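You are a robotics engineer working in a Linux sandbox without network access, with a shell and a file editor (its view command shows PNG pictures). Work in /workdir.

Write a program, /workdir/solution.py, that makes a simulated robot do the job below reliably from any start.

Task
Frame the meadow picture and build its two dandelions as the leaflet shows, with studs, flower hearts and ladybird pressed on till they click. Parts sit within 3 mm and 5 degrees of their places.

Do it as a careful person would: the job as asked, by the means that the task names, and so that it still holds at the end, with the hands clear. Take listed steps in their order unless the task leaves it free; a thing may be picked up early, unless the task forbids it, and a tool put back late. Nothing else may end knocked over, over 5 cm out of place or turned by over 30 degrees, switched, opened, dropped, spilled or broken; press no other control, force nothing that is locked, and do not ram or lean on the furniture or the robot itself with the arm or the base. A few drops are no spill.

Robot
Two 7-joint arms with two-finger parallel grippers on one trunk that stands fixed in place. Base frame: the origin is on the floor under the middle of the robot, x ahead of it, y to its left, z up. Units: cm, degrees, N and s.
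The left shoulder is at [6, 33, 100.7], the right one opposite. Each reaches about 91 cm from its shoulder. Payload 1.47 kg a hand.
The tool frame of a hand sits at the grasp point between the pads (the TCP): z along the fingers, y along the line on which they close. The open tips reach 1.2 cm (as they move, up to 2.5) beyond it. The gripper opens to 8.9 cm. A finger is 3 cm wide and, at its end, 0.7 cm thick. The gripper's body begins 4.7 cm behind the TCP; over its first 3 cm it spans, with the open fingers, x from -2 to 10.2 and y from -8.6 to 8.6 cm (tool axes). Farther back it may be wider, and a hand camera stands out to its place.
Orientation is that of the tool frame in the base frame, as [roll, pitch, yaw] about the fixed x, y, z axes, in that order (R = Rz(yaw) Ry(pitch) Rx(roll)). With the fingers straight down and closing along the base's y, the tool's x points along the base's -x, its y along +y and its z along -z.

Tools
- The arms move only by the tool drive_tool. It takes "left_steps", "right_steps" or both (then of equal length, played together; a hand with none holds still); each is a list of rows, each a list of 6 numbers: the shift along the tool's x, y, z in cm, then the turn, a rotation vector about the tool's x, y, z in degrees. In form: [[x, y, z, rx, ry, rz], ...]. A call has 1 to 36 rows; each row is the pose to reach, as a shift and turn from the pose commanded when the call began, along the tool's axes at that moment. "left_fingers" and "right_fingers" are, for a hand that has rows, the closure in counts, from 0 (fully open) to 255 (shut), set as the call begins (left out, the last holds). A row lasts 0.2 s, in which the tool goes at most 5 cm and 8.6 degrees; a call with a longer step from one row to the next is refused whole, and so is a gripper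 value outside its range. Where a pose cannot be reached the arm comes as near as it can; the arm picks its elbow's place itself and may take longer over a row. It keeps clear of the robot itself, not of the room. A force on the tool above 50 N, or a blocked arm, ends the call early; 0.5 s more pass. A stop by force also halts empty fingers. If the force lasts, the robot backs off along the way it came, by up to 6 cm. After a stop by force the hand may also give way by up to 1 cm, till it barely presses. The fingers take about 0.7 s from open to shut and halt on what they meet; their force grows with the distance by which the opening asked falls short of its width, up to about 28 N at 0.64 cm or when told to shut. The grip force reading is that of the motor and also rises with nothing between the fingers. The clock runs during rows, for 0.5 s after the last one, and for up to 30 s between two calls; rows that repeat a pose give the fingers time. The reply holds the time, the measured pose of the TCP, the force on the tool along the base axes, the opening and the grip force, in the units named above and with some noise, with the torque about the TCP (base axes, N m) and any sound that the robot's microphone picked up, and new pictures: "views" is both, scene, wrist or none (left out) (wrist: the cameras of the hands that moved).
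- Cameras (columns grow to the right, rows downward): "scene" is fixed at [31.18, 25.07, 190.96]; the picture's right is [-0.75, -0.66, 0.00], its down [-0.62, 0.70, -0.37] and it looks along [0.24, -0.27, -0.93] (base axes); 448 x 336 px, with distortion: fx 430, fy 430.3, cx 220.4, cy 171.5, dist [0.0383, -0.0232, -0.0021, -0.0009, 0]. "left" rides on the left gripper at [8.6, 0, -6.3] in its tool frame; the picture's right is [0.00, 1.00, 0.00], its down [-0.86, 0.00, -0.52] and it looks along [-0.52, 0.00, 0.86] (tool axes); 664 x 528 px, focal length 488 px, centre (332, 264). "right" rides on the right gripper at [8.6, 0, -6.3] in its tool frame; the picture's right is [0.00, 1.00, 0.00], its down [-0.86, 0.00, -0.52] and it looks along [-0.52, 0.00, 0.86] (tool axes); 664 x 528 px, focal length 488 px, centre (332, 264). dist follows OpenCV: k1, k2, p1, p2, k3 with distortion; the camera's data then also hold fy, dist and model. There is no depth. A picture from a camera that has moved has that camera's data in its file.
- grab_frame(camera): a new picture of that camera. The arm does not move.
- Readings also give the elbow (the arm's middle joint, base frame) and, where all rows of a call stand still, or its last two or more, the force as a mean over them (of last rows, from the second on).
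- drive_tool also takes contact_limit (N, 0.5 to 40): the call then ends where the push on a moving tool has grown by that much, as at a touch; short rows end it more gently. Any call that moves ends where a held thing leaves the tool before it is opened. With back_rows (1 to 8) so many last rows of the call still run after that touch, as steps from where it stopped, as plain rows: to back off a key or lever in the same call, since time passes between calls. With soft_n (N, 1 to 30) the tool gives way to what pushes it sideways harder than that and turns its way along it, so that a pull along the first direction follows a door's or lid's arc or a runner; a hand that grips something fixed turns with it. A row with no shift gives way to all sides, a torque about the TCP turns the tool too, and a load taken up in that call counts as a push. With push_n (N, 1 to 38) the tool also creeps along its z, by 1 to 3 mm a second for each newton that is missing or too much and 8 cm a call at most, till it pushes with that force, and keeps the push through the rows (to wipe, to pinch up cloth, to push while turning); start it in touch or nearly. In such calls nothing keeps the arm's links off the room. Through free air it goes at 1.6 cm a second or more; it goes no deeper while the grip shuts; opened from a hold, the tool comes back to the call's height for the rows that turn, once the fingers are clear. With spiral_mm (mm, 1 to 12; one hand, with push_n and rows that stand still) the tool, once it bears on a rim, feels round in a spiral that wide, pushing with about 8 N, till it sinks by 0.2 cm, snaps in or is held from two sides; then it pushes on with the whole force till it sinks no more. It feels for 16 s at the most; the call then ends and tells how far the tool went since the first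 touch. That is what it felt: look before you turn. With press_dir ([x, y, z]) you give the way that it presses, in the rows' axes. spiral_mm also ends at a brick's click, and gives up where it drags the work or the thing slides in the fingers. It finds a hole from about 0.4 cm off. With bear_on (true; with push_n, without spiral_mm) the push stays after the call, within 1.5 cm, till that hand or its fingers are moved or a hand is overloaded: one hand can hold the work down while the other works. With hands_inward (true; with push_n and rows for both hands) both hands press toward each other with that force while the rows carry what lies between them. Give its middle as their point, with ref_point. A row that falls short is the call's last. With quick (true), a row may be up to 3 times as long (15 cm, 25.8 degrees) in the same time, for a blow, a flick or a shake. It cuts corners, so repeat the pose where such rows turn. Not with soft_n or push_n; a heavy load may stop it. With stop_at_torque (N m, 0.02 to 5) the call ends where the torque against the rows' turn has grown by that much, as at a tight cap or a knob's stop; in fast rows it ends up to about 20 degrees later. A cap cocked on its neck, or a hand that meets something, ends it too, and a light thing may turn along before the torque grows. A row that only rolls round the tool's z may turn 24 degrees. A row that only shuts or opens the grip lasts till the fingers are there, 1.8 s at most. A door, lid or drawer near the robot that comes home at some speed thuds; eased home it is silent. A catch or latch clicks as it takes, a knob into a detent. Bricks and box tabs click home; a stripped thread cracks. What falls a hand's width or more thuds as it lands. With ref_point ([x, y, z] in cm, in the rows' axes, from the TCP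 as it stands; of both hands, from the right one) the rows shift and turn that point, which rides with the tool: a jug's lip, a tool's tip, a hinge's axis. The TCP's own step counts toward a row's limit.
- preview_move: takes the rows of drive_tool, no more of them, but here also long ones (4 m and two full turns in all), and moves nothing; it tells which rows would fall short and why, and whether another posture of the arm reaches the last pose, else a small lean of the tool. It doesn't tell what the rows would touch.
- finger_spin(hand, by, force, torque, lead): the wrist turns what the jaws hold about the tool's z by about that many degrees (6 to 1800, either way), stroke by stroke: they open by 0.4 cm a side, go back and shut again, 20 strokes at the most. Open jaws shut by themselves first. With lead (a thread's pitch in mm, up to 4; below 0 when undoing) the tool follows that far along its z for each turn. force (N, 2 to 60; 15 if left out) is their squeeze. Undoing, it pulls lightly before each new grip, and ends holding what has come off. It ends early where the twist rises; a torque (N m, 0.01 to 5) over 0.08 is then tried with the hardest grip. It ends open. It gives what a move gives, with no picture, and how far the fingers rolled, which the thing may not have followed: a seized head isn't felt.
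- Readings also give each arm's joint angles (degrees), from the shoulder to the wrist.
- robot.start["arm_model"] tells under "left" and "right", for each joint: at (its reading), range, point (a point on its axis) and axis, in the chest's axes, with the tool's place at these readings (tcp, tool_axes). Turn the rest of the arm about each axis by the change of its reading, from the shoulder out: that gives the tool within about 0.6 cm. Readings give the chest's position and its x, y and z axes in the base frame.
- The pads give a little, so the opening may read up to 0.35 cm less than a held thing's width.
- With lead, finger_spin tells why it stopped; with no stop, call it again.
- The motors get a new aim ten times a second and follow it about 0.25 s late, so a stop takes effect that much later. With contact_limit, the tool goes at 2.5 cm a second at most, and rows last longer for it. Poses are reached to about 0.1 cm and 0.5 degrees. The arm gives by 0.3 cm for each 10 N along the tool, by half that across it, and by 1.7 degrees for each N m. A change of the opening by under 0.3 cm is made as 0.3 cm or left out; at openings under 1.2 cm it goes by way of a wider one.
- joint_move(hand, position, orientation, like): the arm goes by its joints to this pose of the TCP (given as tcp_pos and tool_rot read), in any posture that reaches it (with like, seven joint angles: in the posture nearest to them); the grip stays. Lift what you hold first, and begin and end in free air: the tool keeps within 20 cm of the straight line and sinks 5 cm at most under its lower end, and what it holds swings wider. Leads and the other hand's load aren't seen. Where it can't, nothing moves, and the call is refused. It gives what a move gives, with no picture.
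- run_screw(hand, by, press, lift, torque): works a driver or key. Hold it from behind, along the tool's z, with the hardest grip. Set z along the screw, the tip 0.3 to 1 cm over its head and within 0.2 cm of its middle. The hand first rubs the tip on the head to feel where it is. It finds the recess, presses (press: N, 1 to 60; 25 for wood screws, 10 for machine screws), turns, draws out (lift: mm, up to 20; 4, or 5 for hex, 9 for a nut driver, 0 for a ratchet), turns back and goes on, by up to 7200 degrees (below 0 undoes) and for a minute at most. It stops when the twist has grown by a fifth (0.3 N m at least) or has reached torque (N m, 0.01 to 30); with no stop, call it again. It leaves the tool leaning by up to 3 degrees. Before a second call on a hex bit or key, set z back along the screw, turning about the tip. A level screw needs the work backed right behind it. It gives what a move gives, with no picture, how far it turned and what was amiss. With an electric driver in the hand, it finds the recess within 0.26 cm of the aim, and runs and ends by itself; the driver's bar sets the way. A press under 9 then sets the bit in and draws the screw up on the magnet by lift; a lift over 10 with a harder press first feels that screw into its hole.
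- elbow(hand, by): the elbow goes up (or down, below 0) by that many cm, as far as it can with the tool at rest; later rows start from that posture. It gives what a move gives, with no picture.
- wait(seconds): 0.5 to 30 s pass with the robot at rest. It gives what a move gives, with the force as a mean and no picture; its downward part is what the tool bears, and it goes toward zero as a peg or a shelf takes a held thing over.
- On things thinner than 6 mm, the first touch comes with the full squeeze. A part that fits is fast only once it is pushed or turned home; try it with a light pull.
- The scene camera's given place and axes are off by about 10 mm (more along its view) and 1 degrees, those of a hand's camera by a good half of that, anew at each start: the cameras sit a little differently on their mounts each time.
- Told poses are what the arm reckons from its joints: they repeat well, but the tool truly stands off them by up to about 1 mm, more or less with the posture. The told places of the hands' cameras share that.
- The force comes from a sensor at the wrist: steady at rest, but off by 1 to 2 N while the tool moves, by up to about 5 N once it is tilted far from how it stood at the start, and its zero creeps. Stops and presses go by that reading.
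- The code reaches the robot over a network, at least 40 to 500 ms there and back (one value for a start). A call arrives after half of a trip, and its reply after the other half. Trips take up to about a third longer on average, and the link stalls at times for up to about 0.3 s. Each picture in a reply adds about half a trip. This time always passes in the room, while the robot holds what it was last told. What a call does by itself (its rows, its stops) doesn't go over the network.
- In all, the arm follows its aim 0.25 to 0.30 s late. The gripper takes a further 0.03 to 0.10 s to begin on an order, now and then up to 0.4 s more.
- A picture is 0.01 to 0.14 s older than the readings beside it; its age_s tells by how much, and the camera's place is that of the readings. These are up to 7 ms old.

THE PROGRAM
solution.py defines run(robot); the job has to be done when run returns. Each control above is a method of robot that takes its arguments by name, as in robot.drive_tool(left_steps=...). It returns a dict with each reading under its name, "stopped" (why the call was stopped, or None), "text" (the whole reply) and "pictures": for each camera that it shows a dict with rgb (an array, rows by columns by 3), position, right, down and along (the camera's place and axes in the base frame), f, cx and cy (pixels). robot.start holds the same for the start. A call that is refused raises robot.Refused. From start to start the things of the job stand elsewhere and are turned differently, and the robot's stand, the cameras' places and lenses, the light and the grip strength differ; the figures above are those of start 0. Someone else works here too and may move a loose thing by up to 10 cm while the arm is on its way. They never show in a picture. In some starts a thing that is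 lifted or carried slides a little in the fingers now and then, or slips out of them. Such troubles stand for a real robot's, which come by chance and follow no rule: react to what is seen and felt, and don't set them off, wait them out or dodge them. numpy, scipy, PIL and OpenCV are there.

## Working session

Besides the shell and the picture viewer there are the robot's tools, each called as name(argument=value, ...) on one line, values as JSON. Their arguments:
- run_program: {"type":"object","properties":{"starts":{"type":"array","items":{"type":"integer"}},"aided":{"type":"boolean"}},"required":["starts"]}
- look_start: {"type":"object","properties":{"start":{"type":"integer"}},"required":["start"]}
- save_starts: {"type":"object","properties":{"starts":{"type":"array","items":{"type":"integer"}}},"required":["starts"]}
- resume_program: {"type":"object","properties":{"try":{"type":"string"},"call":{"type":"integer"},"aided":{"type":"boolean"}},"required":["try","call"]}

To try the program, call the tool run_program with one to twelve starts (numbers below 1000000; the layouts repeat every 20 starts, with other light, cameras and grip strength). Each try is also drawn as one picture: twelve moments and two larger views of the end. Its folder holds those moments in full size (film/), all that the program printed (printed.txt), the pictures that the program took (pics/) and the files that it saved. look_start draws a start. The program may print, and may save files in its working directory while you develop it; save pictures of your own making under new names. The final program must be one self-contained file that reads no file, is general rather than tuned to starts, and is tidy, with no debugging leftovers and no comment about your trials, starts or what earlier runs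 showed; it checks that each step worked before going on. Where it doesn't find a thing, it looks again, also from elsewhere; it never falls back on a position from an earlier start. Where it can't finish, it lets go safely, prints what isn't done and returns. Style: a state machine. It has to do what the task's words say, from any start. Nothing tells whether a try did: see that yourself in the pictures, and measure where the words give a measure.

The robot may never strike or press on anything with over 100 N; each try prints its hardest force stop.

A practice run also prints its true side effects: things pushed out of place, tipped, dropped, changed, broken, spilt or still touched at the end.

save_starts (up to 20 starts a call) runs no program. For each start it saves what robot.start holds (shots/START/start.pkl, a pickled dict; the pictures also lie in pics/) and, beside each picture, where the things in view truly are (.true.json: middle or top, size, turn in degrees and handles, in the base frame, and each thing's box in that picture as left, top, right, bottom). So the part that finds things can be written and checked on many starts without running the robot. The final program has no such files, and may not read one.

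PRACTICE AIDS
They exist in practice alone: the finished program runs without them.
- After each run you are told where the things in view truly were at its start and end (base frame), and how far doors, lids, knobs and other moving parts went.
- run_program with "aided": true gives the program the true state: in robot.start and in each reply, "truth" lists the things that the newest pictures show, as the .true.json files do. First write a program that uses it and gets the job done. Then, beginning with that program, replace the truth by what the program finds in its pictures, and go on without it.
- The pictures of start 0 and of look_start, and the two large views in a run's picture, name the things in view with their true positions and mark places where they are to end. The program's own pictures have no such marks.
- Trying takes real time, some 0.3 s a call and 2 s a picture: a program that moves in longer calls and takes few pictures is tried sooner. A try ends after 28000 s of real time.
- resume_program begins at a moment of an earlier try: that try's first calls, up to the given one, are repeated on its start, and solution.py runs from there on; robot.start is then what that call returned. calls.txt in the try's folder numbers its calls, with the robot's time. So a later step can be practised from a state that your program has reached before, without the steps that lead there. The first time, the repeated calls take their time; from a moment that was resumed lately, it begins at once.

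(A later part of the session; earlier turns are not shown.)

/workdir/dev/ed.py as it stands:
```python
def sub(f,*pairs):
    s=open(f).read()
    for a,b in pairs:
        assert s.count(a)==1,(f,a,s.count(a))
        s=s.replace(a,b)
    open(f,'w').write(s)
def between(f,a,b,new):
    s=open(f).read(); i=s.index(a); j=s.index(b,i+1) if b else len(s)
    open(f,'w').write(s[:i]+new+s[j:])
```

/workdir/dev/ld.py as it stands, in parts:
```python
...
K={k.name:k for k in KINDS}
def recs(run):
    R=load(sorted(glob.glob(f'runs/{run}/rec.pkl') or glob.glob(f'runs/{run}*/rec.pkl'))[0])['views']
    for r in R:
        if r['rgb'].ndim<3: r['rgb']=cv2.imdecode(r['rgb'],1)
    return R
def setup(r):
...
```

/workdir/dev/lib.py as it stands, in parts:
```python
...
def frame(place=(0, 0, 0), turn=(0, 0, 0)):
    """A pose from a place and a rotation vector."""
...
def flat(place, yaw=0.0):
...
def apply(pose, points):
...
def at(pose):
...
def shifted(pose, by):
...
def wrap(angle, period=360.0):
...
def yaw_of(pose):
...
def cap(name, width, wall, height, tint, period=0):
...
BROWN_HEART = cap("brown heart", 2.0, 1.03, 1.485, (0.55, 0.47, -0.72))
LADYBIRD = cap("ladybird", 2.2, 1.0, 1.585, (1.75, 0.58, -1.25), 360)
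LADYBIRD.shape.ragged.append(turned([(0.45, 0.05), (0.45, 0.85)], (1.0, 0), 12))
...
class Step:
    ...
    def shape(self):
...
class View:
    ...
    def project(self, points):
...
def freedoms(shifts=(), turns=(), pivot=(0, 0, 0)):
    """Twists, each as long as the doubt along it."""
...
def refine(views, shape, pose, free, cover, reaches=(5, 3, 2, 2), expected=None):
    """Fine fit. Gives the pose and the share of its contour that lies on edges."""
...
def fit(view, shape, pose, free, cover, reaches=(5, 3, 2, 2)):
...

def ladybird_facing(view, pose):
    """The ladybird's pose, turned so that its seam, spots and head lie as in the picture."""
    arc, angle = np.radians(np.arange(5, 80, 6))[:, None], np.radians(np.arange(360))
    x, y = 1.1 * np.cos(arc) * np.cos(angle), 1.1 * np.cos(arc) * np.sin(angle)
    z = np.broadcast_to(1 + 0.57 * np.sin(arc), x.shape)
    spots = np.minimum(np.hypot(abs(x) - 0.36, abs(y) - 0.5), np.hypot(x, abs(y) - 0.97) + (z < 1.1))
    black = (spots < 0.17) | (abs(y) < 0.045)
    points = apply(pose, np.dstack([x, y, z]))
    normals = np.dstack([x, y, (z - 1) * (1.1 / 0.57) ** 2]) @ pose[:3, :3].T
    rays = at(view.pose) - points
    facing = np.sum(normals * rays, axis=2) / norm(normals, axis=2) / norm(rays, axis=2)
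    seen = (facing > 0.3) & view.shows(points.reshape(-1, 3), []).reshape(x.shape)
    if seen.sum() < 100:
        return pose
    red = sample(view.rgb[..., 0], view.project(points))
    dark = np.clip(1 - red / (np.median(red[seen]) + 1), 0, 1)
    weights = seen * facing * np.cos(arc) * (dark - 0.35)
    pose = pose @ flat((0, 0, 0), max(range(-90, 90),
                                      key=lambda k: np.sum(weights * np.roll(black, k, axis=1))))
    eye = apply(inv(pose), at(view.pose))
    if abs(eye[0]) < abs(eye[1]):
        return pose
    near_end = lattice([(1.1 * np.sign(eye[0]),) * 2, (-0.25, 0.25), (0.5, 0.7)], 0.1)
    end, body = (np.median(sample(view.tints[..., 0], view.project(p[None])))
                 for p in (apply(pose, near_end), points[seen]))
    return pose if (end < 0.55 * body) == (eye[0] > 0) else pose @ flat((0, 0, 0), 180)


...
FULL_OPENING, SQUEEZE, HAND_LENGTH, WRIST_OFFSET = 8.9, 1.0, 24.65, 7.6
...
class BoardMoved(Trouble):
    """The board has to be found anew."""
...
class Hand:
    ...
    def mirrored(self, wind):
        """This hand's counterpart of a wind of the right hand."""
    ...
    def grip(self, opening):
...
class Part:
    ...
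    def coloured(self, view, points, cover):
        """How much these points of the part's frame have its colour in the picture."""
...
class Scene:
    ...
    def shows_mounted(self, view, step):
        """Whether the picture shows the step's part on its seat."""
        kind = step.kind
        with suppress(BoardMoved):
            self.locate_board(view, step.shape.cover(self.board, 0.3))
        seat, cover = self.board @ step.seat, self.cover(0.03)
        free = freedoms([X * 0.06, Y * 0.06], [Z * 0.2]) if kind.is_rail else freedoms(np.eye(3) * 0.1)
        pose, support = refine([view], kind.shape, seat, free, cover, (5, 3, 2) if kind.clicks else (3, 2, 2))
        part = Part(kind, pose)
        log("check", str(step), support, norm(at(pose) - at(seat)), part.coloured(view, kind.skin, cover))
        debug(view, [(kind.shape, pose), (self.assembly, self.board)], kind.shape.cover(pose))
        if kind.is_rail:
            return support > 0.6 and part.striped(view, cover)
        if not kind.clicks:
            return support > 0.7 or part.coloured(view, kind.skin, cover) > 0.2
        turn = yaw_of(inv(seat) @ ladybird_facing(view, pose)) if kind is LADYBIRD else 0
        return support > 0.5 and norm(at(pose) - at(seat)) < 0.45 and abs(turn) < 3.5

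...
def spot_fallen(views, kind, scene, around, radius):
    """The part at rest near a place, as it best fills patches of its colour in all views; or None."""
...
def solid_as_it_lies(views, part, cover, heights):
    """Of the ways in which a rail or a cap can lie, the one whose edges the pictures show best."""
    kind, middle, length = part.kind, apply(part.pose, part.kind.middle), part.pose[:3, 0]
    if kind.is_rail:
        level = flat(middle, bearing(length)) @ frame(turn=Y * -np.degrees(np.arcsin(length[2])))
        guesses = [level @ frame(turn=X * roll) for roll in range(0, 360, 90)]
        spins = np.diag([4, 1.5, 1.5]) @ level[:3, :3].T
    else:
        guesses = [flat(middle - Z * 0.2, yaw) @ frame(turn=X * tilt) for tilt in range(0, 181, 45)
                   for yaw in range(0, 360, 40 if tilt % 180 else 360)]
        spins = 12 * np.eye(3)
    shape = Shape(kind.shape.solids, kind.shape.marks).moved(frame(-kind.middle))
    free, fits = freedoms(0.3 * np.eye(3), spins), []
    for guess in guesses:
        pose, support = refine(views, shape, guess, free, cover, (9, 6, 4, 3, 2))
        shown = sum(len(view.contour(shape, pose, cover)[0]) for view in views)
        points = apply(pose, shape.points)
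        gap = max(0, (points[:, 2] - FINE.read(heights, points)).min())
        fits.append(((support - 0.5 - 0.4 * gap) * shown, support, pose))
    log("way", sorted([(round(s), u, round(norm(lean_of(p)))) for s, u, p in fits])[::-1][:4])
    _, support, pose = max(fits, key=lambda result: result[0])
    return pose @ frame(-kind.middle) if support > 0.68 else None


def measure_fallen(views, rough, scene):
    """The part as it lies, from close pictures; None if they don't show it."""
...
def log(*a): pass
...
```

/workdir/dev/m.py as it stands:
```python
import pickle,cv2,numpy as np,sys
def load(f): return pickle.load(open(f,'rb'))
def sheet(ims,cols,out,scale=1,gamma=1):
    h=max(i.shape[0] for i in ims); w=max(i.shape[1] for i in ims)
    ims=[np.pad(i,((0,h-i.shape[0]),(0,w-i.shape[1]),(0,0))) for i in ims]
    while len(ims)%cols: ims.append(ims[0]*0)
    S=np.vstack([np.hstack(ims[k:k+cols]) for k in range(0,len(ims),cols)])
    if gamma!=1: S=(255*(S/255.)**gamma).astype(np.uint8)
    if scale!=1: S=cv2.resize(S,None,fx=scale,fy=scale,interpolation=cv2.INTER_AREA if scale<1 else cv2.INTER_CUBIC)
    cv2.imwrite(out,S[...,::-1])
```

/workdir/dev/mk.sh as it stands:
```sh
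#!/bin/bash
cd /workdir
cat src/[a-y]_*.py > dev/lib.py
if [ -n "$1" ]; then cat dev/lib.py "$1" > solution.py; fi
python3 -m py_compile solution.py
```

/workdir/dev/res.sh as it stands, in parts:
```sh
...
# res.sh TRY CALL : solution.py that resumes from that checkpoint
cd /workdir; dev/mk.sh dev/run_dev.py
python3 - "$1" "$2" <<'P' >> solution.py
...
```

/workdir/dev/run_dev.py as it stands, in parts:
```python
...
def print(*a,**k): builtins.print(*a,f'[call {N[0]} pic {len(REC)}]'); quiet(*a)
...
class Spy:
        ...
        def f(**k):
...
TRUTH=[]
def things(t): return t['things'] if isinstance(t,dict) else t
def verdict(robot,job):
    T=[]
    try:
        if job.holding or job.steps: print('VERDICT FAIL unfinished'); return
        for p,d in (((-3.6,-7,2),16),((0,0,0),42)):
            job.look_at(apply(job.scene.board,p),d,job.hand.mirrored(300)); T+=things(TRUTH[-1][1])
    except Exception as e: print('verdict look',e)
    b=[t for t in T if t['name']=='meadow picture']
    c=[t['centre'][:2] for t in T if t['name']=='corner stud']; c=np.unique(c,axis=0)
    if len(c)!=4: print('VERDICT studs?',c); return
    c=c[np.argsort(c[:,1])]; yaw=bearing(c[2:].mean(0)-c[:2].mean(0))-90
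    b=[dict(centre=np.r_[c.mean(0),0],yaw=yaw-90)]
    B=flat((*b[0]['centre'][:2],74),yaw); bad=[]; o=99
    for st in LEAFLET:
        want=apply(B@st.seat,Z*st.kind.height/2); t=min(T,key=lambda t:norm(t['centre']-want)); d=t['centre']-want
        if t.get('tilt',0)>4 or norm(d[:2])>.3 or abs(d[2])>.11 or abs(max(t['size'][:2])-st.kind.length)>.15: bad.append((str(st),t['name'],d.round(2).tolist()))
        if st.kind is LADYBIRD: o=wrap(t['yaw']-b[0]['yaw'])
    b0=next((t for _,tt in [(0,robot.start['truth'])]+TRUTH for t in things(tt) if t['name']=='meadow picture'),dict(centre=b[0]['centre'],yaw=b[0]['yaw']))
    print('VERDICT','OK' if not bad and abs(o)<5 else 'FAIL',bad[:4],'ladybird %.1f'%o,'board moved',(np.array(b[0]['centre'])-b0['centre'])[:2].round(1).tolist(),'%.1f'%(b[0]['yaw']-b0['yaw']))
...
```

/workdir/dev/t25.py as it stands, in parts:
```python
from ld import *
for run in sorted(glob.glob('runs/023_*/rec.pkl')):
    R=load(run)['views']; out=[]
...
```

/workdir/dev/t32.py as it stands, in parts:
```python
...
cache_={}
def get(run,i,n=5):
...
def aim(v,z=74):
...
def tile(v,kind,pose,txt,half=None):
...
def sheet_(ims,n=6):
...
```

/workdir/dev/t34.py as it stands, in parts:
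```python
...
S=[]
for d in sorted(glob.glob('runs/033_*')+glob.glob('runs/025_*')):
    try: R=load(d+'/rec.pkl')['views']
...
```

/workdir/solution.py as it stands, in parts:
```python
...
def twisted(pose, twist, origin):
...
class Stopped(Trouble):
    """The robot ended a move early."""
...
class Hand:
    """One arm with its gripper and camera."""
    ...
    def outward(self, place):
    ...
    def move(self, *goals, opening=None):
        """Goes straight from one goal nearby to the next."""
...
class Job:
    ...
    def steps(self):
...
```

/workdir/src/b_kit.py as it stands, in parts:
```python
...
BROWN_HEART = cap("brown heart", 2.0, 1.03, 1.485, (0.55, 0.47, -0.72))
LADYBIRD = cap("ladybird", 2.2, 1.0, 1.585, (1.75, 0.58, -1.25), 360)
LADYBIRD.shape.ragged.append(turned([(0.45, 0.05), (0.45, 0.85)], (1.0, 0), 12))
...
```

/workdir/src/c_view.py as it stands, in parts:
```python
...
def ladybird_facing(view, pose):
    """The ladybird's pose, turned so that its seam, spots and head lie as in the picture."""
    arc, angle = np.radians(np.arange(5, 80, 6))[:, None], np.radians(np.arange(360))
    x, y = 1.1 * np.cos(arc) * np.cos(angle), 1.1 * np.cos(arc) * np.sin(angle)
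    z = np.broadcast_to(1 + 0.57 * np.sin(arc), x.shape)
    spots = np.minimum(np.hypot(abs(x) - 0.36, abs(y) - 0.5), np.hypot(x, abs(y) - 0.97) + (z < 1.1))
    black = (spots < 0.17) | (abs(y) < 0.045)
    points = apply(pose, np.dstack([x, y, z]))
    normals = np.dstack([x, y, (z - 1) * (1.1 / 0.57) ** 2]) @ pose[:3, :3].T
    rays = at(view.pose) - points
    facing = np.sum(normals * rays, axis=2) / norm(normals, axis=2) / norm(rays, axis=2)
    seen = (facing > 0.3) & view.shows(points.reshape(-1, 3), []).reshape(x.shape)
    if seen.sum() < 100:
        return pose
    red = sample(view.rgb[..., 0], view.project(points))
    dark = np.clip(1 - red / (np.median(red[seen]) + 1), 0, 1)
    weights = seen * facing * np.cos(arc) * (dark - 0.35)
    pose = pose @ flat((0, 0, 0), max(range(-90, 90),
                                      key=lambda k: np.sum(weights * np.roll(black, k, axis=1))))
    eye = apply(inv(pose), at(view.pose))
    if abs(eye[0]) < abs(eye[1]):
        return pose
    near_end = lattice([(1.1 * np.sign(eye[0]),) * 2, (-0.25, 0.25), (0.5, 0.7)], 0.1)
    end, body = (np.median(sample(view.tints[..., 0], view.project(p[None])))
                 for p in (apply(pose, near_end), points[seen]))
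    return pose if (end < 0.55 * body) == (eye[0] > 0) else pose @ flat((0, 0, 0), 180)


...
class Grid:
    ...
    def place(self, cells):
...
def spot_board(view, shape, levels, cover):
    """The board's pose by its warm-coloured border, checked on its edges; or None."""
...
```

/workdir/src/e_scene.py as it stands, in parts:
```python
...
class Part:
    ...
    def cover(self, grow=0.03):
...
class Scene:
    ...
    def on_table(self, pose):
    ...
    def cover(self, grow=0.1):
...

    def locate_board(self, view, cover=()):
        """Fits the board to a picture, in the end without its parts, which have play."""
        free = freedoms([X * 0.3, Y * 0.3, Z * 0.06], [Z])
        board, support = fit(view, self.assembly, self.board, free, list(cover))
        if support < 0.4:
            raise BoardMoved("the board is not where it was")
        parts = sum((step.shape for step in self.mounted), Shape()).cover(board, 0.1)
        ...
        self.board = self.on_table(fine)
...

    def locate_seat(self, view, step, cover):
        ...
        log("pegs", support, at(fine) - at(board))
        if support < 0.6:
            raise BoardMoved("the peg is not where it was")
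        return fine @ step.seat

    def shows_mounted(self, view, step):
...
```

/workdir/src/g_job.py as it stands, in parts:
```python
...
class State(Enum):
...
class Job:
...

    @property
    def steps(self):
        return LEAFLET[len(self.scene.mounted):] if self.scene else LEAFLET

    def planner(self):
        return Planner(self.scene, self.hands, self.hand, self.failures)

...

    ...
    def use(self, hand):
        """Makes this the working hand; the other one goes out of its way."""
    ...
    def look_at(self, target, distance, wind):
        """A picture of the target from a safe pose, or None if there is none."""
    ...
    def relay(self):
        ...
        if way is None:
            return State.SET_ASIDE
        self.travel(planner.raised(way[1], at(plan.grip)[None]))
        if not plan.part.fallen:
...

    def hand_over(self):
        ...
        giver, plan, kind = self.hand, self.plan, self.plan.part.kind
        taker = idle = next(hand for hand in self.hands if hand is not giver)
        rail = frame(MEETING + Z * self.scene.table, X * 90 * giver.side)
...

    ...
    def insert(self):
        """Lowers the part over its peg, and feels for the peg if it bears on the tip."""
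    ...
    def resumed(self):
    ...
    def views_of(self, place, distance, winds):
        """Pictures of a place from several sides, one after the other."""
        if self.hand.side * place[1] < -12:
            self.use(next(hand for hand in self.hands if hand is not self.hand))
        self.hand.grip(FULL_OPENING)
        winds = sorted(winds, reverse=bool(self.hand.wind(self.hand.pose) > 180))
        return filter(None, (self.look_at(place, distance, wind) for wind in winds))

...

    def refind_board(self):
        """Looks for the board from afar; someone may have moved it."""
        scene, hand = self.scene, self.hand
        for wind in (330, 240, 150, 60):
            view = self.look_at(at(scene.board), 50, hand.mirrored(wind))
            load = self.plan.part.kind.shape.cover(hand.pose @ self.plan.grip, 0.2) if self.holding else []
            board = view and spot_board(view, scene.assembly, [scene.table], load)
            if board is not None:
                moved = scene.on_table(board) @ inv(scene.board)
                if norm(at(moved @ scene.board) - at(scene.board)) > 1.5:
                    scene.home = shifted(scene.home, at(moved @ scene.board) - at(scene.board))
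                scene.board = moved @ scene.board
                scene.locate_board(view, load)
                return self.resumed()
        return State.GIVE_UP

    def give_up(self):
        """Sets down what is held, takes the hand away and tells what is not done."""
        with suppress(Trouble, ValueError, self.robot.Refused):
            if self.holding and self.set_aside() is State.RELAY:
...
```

View /workdir/v/s2.png

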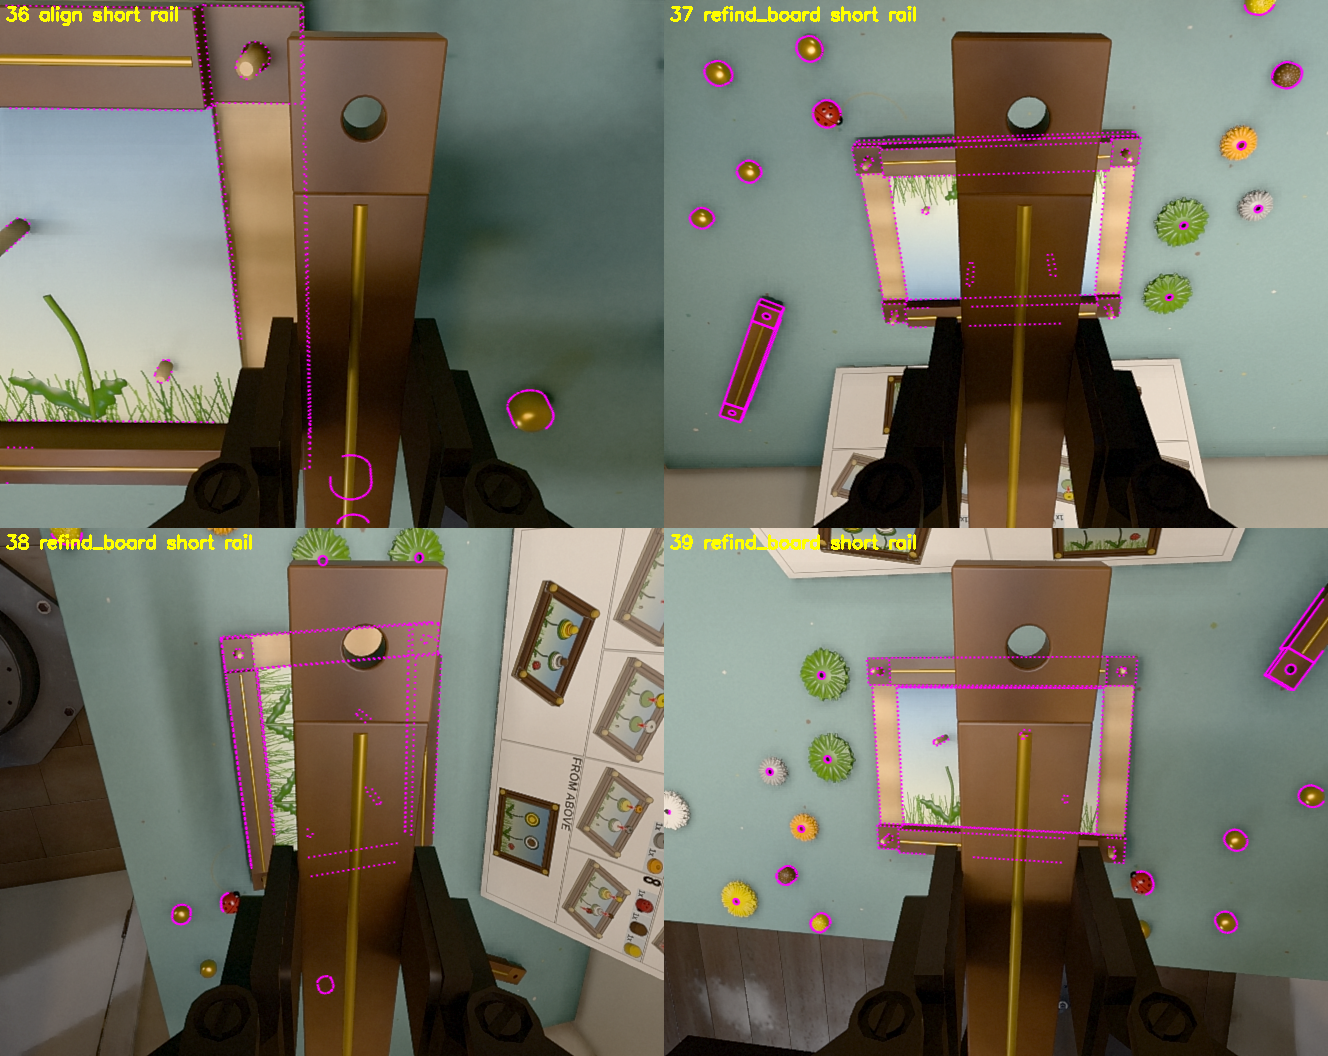

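View /workdir/v/s1.png

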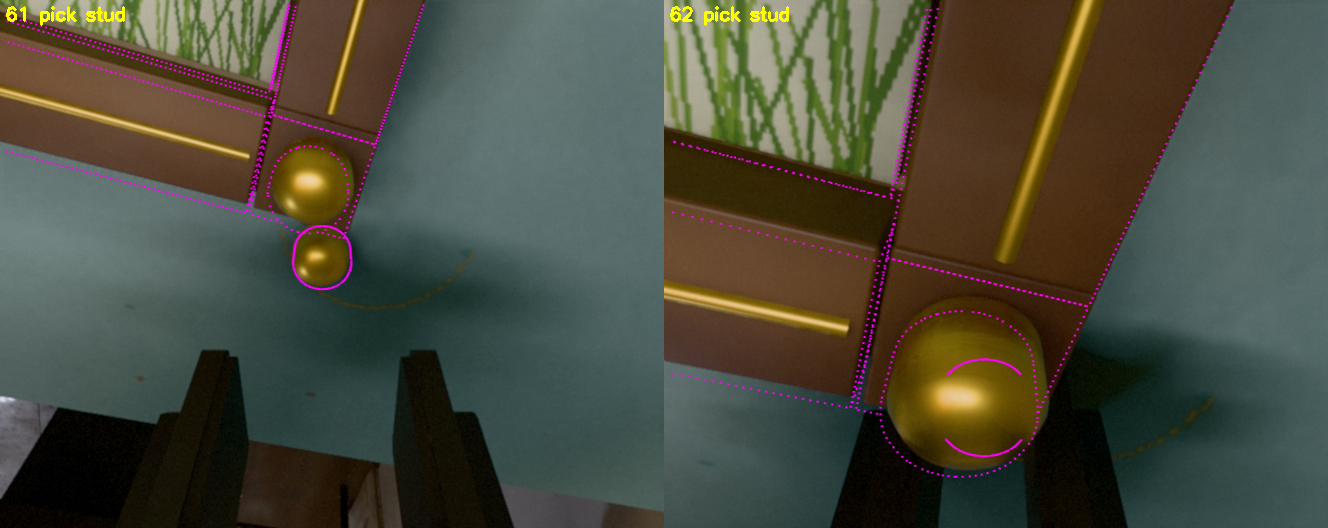

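```bash
cd /workdir && cat > dev/t35.py <<'E'
from ld import *
import lib,inspect
S=[];P=[]
for d in sorted(glob.glob('runs/033_*')+glob.glob('runs/025_*')+glob.glob('runs/023_*')):
    try: D=load(d+'/rec.pkl'); R=D['views']; T=dict(D['truth'])
    except Exception: continue
    for i,r in enumerate(R):
        if r['kind']!='ladybird' or i not in T: continue
        tt=T[i]['things'] if isinstance(T[i],dict) else T[i]
        t=[t for t in tt if 'ladyb' in t['name']]
        if not t or r['state'] not in('align','check','pick'): continue
        if len(S)>75: continue
        r['rgb']=cv2.imdecode(r['rgb'],1) if r['rgb'].ndim<3 else r['rgb']; S.append((setup(r)[0],r['grip'],t[0],r['state']))
print(len(S),S[0][2])
src=inspect.getsource(ladybird_facing)
for wall,height,hh in ((1.0,1.585,.57),(1.0,1.7,.57),(1.0,1.7,.7),(1.0,1.66,.66),(.95,1.72,.7),(1.0,1.74,.74)):
    k=cap('l',2.2,wall,height,(0,0,0),360); k.shape.ragged.append(LADYBIRD.shape.ragged[0]); sup=[];err=[]
    g_=dict(vars(lib)); exec(src.replace('0.57',str(hh)),g_); f=g_['ladybird_facing']
    for v,g,t,st in S:
        if g is not None:
            e,side=v.tool@g,v.tool[:3,1]; ray=at(v.tool)-at(v.pose); ray,ac=ray/norm(ray),np.cross(ray,side)/norm(ray)
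            p,s=refine([v],k.shape,e,freedoms([ac*.3,side*.06,ray*.01],[side/2]),[])
        else:
            p,s=fit(v,k.shape,flat(np.array(t['centre'])-Z*.82,t['yaw']),freedoms(np.eye(3)*.1),[])
        sup.append(s); err.append(wrap(yaw_of(f(v,p))-t['yaw']))
    err=np.array(err); ok=abs(err)<15
    print(wall,height,hh,np.mean(sup).round(3),np.sort(sup)[:5].round(2),'yaw rms %.2f max %.1f bad %d'%(err[ok].std(),abs(err[ok]).max(),(~ok).sum()))
E
python3 dev/t35.py
```

```text
42 {'name': 'ladybird button', 'centre': [59.9, -24.4, 74.8], 'size': [2.2, 2.2, 1.6], 'yaw': 76.0, 'tilt': 0, 'foot_top_z': [74.0, 75.6]}
1.0 1.585 0.57 0.802 [0.51 0.52 0.53 0.56 0.58] yaw rms 2.35 max 12.0 bad 12
1.0 1.7 0.57 0.838 [0.45 0.5  0.52 0.54 0.56] yaw rms 2.52 max 12.0 bad 11
1.0 1.7 0.7 0.838 [0.45 0.5  0.52 0.54 0.56] yaw rms 0.65 max 2.0 bad 13
1.0 1.66 0.66 0.835 [0.44 0.52 0.53 0.54 0.55] yaw rms 2.31 max 12.0 bad 11
0.95 1.72 0.7 0.841 [0.48 0.53 0.55 0.56 0.56] yaw rms 1.04 max 5.0 bad 13
1.0 1.74 0.74 0.823 [0.47 0.49 0.5  0.53 0.54] yaw rms 2.62 max 14.0 bad 12
```

```bash
cd /workdir && sed -i 's/^for wall,height,hh in .*/for wall,height,hh in ((1.0,1.7,.7),):/' dev/t35.py && cat >> dev/t35.py <<'E'
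print([(st,g is not None,round(e),round(s,2)) for (v,g,t,st),e,s in zip(S,err,sup) if abs(e)>3])
ims=[]
for (v,g,t,st),e in zip(S,err):
    if abs(e)>3:
        c=np.rint(v.project(np.array(t['centre']))).astype(int).clip(100,v.size-100); ims.append((255*(v.rgb[c[1]-100:c[1]+100,c[0]-100:c[0]+100]/255.)**.7).astype(np.uint8))
while len(ims)%7: ims.append(ims[0]*0)
cv2.imwrite('v/s1.png',np.vstack([np.hstack(ims[i:i+7]) for i in range(0,len(ims),7)])[...,::-1])
E
python3 dev/t35.py
```

```text
42 {'name': 'ladybird button', 'centre': [59.9, -24.4, 74.8], 'size': [2.2, 2.2, 1.6], 'yaw': 76.0, 'tilt': 0, 'foot_top_z': [74.0, 75.6]}
1.0 1.7 0.7 0.838 [0.45 0.5  0.52 0.54 0.56] yaw rms 0.65 max 2.0 bad 13
[('pick', False, -40, 0.61), ('pick', False, 28, 0.57), ('pick', False, -22, 0.63), ('pick', False, -24, 0.6), ('pick', False, -26, 0.58), ('pick', False, 23, 0.57), ('pick', False, -18, 0.52), ('pick', False, 24, 0.54), ('pick', False, -23, 0.62), ('pick', False, 25, 0.63), ('pick', False, -23, 0.45), ('pick', False, 162, 0.5), ('pick', False, -21, 0.56)]
```

View /workdir/v/s1.png

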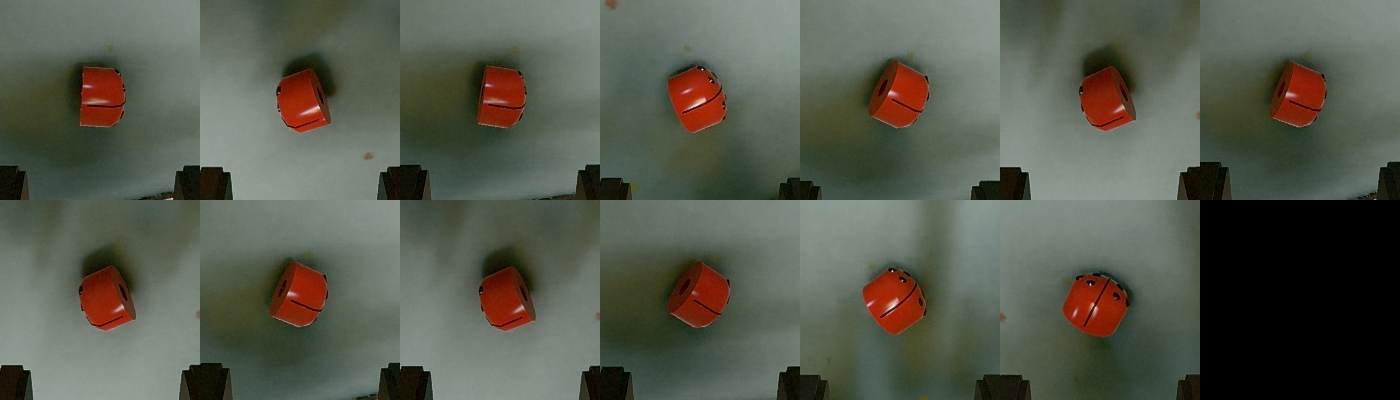

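```bash
cd /workdir && cat > /tmp/e1.py <<'E'
import sys; sys.path.insert(0,'dev')
from ed import *
sub('src/b_kit.py',('2.2, 1.0, 1.585','2.2, 1.0, 1.7'))
sub('src/c_view.py',('1 + 0.57 * np.sin(arc)','1 + 0.7 * np.sin(arc)'),('(1.1 / 0.57)','(1.1 / 0.7)'))
sub('src/e_scene.py',
('def locate_board(self, view, cover=()):','def locate_board(self, view, cover=(), least=0.4):'),
('''        if support < 0.4:
            raise BoardMoved("the board''','''        if support < least:
            raise BoardMoved("the board'''),
('''        if support < 0.6:
            raise BoardMoved("the peg is not where it was")
        return fine @ step.seat
''','''        return (fine if support > 0.6 else self.locate_board(view, cover, 0.7)) @ step.seat
'''))
between('src/g_job.py','    def refind_board(self):','    def give_up','''    def refind_board(self):
        """Looks for the board from afar; someone may have moved it."""
        scene, hand, before = self.scene, self.hand, self.scene.board
        for view in self.views_of(at(before), 50, (60, 150, 240, 330)):
            load = self.plan.part.kind.shape.cover(view.tool @ self.plan.grip, 0.2) if self.holding else []
            spotted = spot_board(view, scene.assembly, [scene.table], load)
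            scene.board = before if spotted is None else scene.on_table(spotted)
            with suppress(BoardMoved):
                scene.locate_board(view, load, 0.6)
                if norm(at(scene.board) - at(before)) > 1.5:
                    scene.home = shifted(scene.home, at(scene.board) - at(before))
                return self.resumed()
        if self.holding:
            self.plan.spot = None
            return State.SET_ASIDE
        print("The picture board was not found again.")
        return State.GIVE_UP

''')
sub('src/g_job.py',
('''        if self.hand.side * place[1] < -12:
            self.use(next(hand for hand in self.hands if hand is not self.hand))
        self.hand.grip(FULL_OPENING)
''','''        if not self.holding:
            self.use(self.hand if self.hand.side * place[1] > -12 else self.idle_hand)
            self.hand.grip(FULL_OPENING)
'''),
('''    def planner(self):''','''    @property
    def idle_hand(self):
        return next(hand for hand in self.hands if hand is not self.hand)

    def planner(self):'''),
('taker = idle = next(hand for hand in self.hands if hand is not giver)','taker = idle = self.idle_hand'),
('scene, hand, before = self.scene, self.hand, self.scene.board','scene, before = self.scene, self.scene.board'),
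('''            self.plan.spot = None
            return State.SET_ASIDE
        print("The picture board was not found again.")''','''            return State.SET_ASIDE
        print("The picture board was not found again.")'''))
sub('dev/run_dev.py',
('''            job.look_at(apply(job.scene.board,p),d,job.hand.mirrored(300)); T+=things(TRUTH[-1][1])
''','''            job.look_at(apply(job.scene.board,p),d,job.hand.mirrored(300)); T+=things(TRUTH[-1][1])
        for p,w in (((-9,-13,2),240),((-9,-11,2),120),((-10,-10,2),330)):
            if not any('ladyb' in t['name'] for t in T): job.look_at(apply(job.scene.board,p),15,job.hand.mirrored(w)); T+=things(TRUTH[-1][1])
'''),("abs(d[2])>.11","abs(d[2])>.11+.04*(st.kind is LADYBIRD)"))
E
python3 /tmp/e1.py && dev/mk.sh dev/run_dev.py; grep -B8 -A8 "long rail does not lie" runs/033_start12/log.txt | cut -c1-150;  grep -B5 -A12 "LOST" runs/033_start0/log.txt | cut -c1-150; grep -B12 -A3 "^RETAKE" runs/033_start{0,10,19}/log.txt -h | grep "check\|RETAKE\|PICK" | cut -c1-150; python3 dev/sh.py 033_start12 21 22 23 24
```

```text
CALIBRATE | call 5 pic 1 t 15 
    cal [0.15, 0.2, 0.13, 0.18] [61.7, -13.41, 73.99] 0.22 [0.22, -0.14, 1.02]
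    cal [0.18, 0.3, 0.22, 0.25, 0.22, 0.3] [61.7, -13.42, 74.03] 0.22 [0.3, -0.2, 1.0]
    cal [0.14, 0.17, 0.14, 0.18] [61.76, -13.42, 73.91] 0.03 [-0.05, 0.18, 0.51]
    cal [0.15, 0.2, 0.18, 0.22, 0.16, 0.13] [61.75, -13.41, 74.01] -0.0 [-0.07, 0.23, 0.42]
PICK long rail [ 47.  -14.3] left wind 316 lean 0 cost 1.7 spot None | call 68 pic 21 t 171 real 166
    width 2.6
    grip 0.28 [-0.48, 0.04, -0.19] [0.16, -5.24, 0.13]
PICK: the long rail does not lie between the fingers as it should
RECOVER | call 77 pic 23 t 191 
PICK long rail [ 47.1 -14.4] right wind 240 lean 0 cost 1.8 spot None | call 79 pic 23 t 194 real 177
PICK: the long rail is not where it was
RECOVER | call 88 pic 24 t 208 
FIND_MOVED | call 90 pic 24 t 212 
PICK long rail [ 47.  -17.3] right wind 80 lean 7 cost 2.3 spot None | call 95 pic 25 t 219 real 197
    width 2.6
    grip 0.81 [-0.0, 0.02, 0.05] [-0.19, -0.01, 0.05]
    grip 0.95 [0.01, 0.01, 0.1] [0.16, 0.54, -0.06]
    # 183 drive_tool stopped in row 4 (right hand): the held thing left the tool; the commanded pose is now the measured one []
ALIGN: stopped in row 4 (right hand): the held thing left the tool; the commanded pose is now the measured one
RECOVER | call 183 pic 46 t 397 
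FIND_FALLEN | call 185 pic 46 t 400 
    LOST [76.09, -31.04, 80.9]
    fallen 0.53 [75.77, -31.1, 75.02] 5.33
    fallen 0.53 [75.3, -33.7, 75.32] 18.73
    way [[370.0, 0.76, 4.0], [314.0, 0.74, 175.0], [-74.0, 0.45, 87.0], [-122.0, 0.41, 92.0]]
    FOUND [75.11, -33.71, 74.92] 0.0 False
PICK short rail [ 75.1 -33.7] right wind 258 lean 0 cost 7.0 spot None | call 199 pic 51 t 425 real 311
PICK: the short rail is not where it was
RECOVER | call 203 pic 52 t 432 
FIND_MOVED | call 205 pic 52 t 436 
PICK short rail [ 75.7 -31.2] right wind 79 lean 7 cost 6.9 spot None | call 209 pic 53 t 442 real 320
    width 2.6
    grip 0.83 [-0.03, 0.03, -0.04] [-0.04, 0.24, 0.07]
    grip 0.89 [0.02, 0.02, -0.08] [0.08, -1.53, 0.28]
PICK stud [ 45.6 -31.3] right wind 178 lean 0 cost 5.3 spot None | call 297 pic 72 t 607 real 405
    check stud (near left corner) 0.43 0.04 0.56
RETAKE | call 317 pic 77 t 640 
PICK stud [ 45.4 -43.6] right wind 270 lean 0 cost 6.3 spot None | call 201 pic 53 t 430 real 318
    check stud (near left corner) 0.48 0.03 0.67
RETAKE | call 222 pic 58 t 468 
    check grey small ring (right flower) 0.73 0.03 0.04
PICK yellow heart [44.2 11. ] left wind 180 lean 0 cost 2.8 spot None | call 389 pic 94 t 731 real 516
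    check yellow heart (left flower) 0.46 0.03 0.71
RETAKE | call 407 pic 99 t 762 
```

View /workdir/v/s1.png

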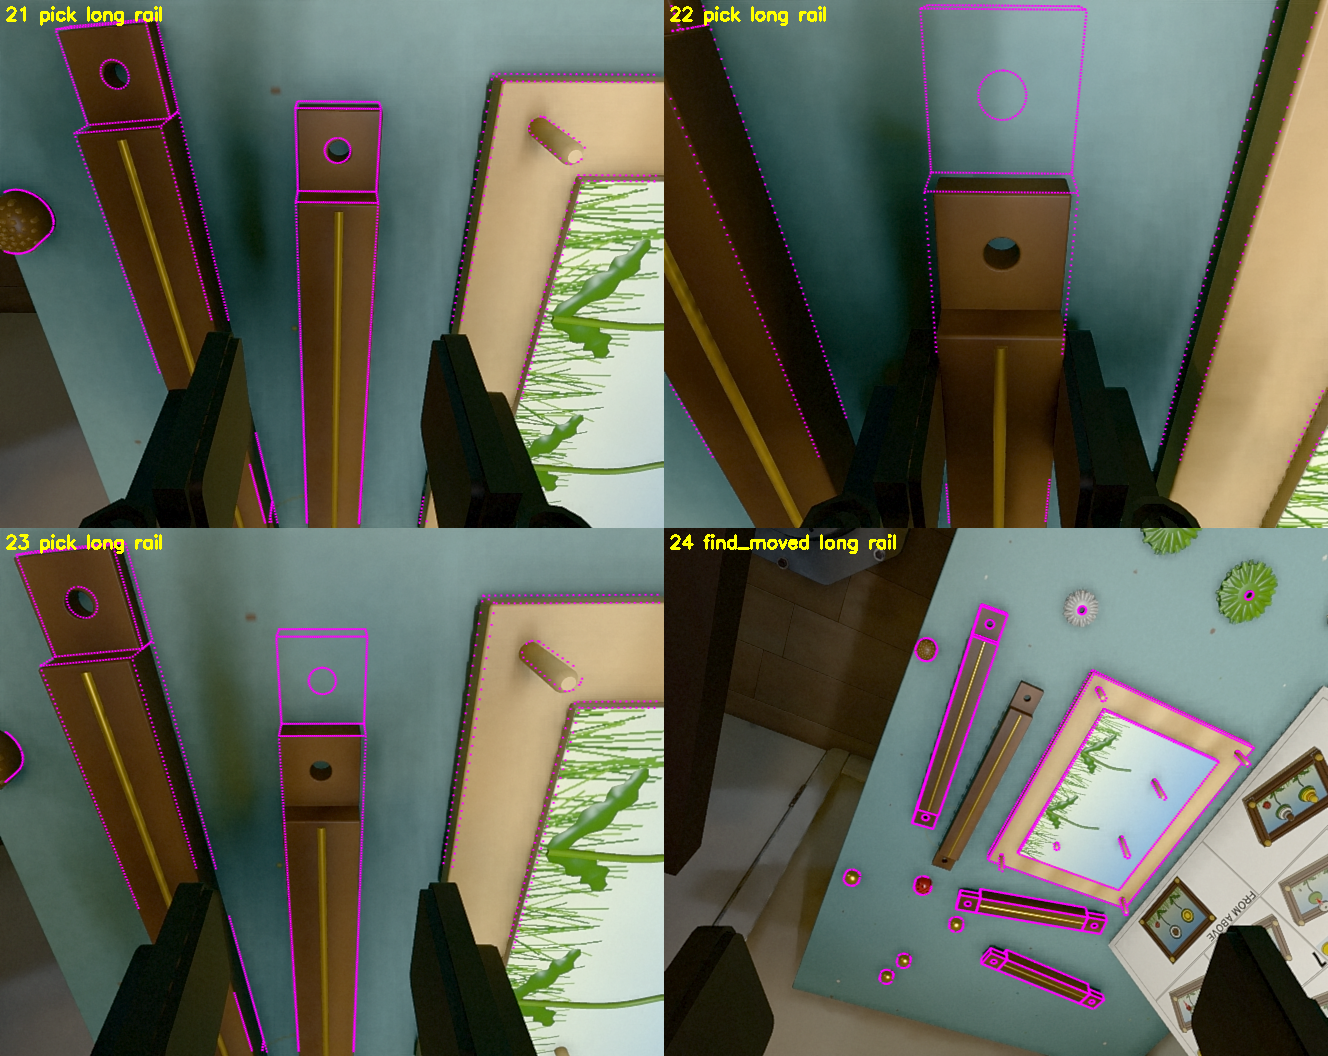

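```bash
cd /workdir && cat > /tmp/e1.py <<'E'
import sys; sys.path.insert(0,'dev')
from ed import *
sub('src/e_z_fallen.py',
('''        guesses = [level @ frame(turn=X * roll) for roll in range(0, 360, 90)]
''','''        guesses = [level @ frame(X * along, X * roll) for roll in range(0, 360, 90)
                   for along in np.linspace(-3, 3, 7)]
'''))
sub('src/e_scene.py',
('''        part = Part(kind, pose)
        log("check", str(step), support, norm(at(pose) - at(seat)), part.coloured(view, kind.skin, cover))
''','''        part = Part(kind, pose)
        colour = part.coloured(view, kind.skin, cover)
        log("check", str(step), support, norm(at(pose) - at(seat)), colour)
'''),
('return support > 0.7 or part.coloured(view, kind.skin, cover) > 0.2','return support > 0.7 or colour > 0.2'),
('''        return support > 0.5 and norm(at(pose) - at(seat)) < 0.45 and abs(turn) < 3.5''',
'''        shown = support > (0.38 if colour > 0.5 else 0.5)
        return shown and norm(at(pose) - at(seat)) < 0.45 and abs(turn) < 3.5'''))
E
python3 /tmp/e1.py && dev/mk.sh dev/run_dev.py; cat > dev/t36.py <<'E'
from t32 import *
import lib
lib.log=lambda *a: a[0] in('way','ribs','fallen') and print('      ',a[0],[np.round(np.array(x,float),2).tolist() for x in a[1:]])
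ims=[]
for a in sys.argv[1:]:
    run,i,name=a.split(':'); vs,S=get(run,int(i)); kind=K[name.replace('_',' ')]; t=time.time()
    for k in list(cache_):
        if k!=run: del cache_[k]
    p=spot_fallen(vs[:2],kind,S,aim(vs[0]),30); q=p and measure_fallen(vs[2:],p,S)
    print(a,q and (apply(q.pose,kind.middle).round(1),round(q.tilt),q.fallen),'%.1fs'%(time.time()-t))
    q=q or p
    if q: ims+=[tile(v,kind,q.pose,name) for v in vs[2:]]
sheet_(ims)
E
python3 dev/t36.py 033_start0:46:short_rail 033_start12:27:long_rail 029_start15:3:short_rail 029_start15:10:long_rail
```

```text
       fallen [0.53, [75.28, -33.75, 75.37], 9.21]
       fallen [0.53, [75.3, -33.69, 75.27], 18.07]
       way [[[617.0, 0.94, 3.0], [401.0, 0.8, 175.0], [389.0, 0.78, 3.0], [384.0, 0.77, 3.0]]]
033_start0:46:short_rail (array([ 75.7, -31.1,  74.9]), 0, False) 5.3s
       fallen [0.56, [47.23, -16.25, 75.43], 93.39]
       fallen [0.52, [47.27, -16.03, 75.41], 99.78]
       way [[[608.0, 0.94, 0.0], [455.0, 0.82, 180.0], [370.0, 0.77, 0.0], [332.0, 0.74, 1.0]]]
033_start12:27:long_rail (array([ 47.1, -17.2,  74.9]), 0, False) 5.0s
       fallen [0.57, [44.12, -23.23, 75.75], 75.15]
       fallen [0.55, [44.21, -23.03, 75.32], 91.68]
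       way [[[621.0, 0.94, 90.0], [446.0, 0.82, 89.0], [367.0, 0.77, 91.0], [326.0, 0.74, 91.0]]]
029_start15:3:short_rail (array([ 44.1, -23.1,  75.3]), 90, True) 5.2s
       fallen [0.54, [44.24, 51.26, 75.45], 73.69]
       fallen [0.56, [44.05, 51.04, 75.48], 85.58]
       way [[[694.0, 0.99, 90.0], [518.0, 0.87, 91.0], [506.0, 0.86, 89.0], [501.0, 0.85, 89.0]]]
029_start15:10:long_rail (array([44.1, 51. , 75.3]), 90, True) 5.4s
```

View /workdir/v/s1.png

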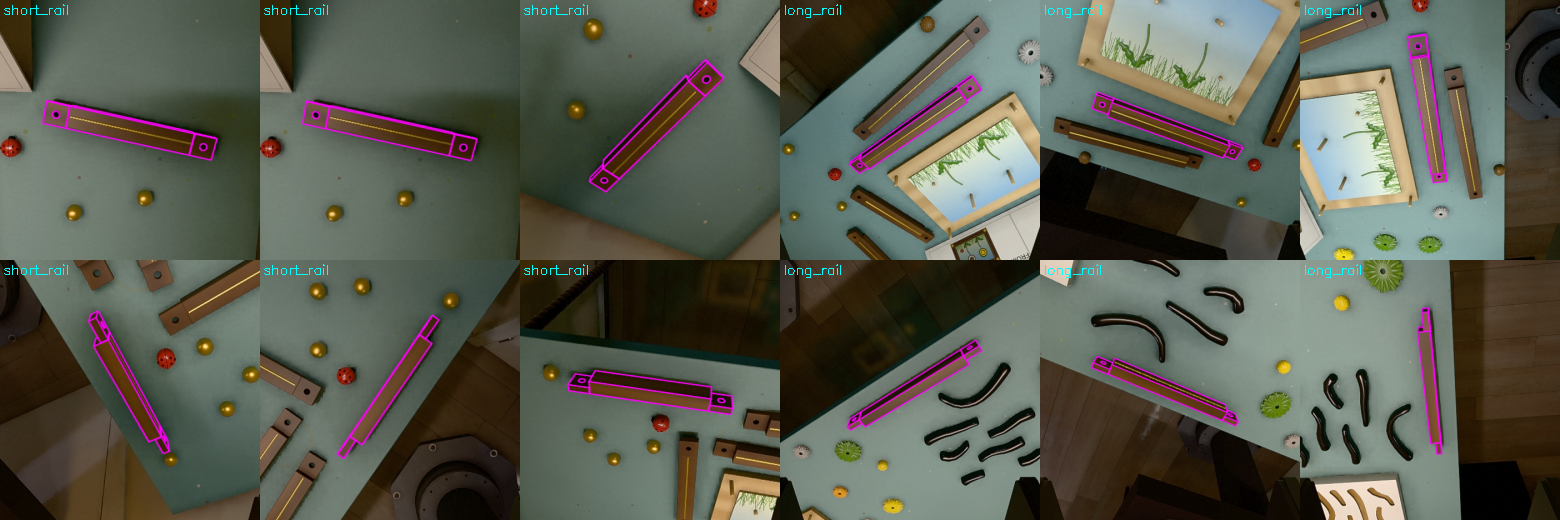

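```bash
cd /workdir && cat > dev/slip2.py <<'E'

_rng=[None]; _done=set(); _swing=Hand.swing
def swing(hand,goal,stride=25):
    job=JOB[0]
    if job.holding and job.now=='align' and job.steps[0] not in _done:
        if _rng[0] is None: _rng[0]=np.random.default_rng([SEED,int(abs(hand.joints.sum())*10)])
        r=_rng[0]; _done.add(job.steps[0])
        if r.random()<CHANCE(job.steps[0].kind):
            ps=hand.between(hand.aim,goal,1,5)
            if r.random()<ALONG: _swing(hand,ps[int(len(ps)*r.uniform(.2,.99))],stride)
            p=hand.aim; old=p
            try:
                if not job.plan.part.kind.is_rail:
                    hand.move(twisted(p,np.r_[0,0,.5,flat((0,0,0),hand.outward(at(p))+r.uniform(-50,50))[:3,1]*-r.uniform(*LEAN)],at(p)))
                else: hand.move(twisted(p,np.r_[0,0,2,(p@job.plan.grip)[:3,0]*r.uniform(-1,1)*LEAN[1]*1.6],at(p)))
            except Stopped: pass
            hand.grip(hand.width+2.5); hand.move(old); raise Stopped('test drop of '+job.plan.part.kind.name)
    _swing(hand,goal,stride)
Hand.swing=swing
E
dev/mk.sh dev/run_dev.py; echo "SEED=1; CHANCE=lambda k:.12 if k is STUD else .3; ALONG=.4; LEAN=(0,30)" >> solution.py; cat dev/slip2.py >> solution.py; python3 -m py_compile solution.py
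```

```text
(no output)
```

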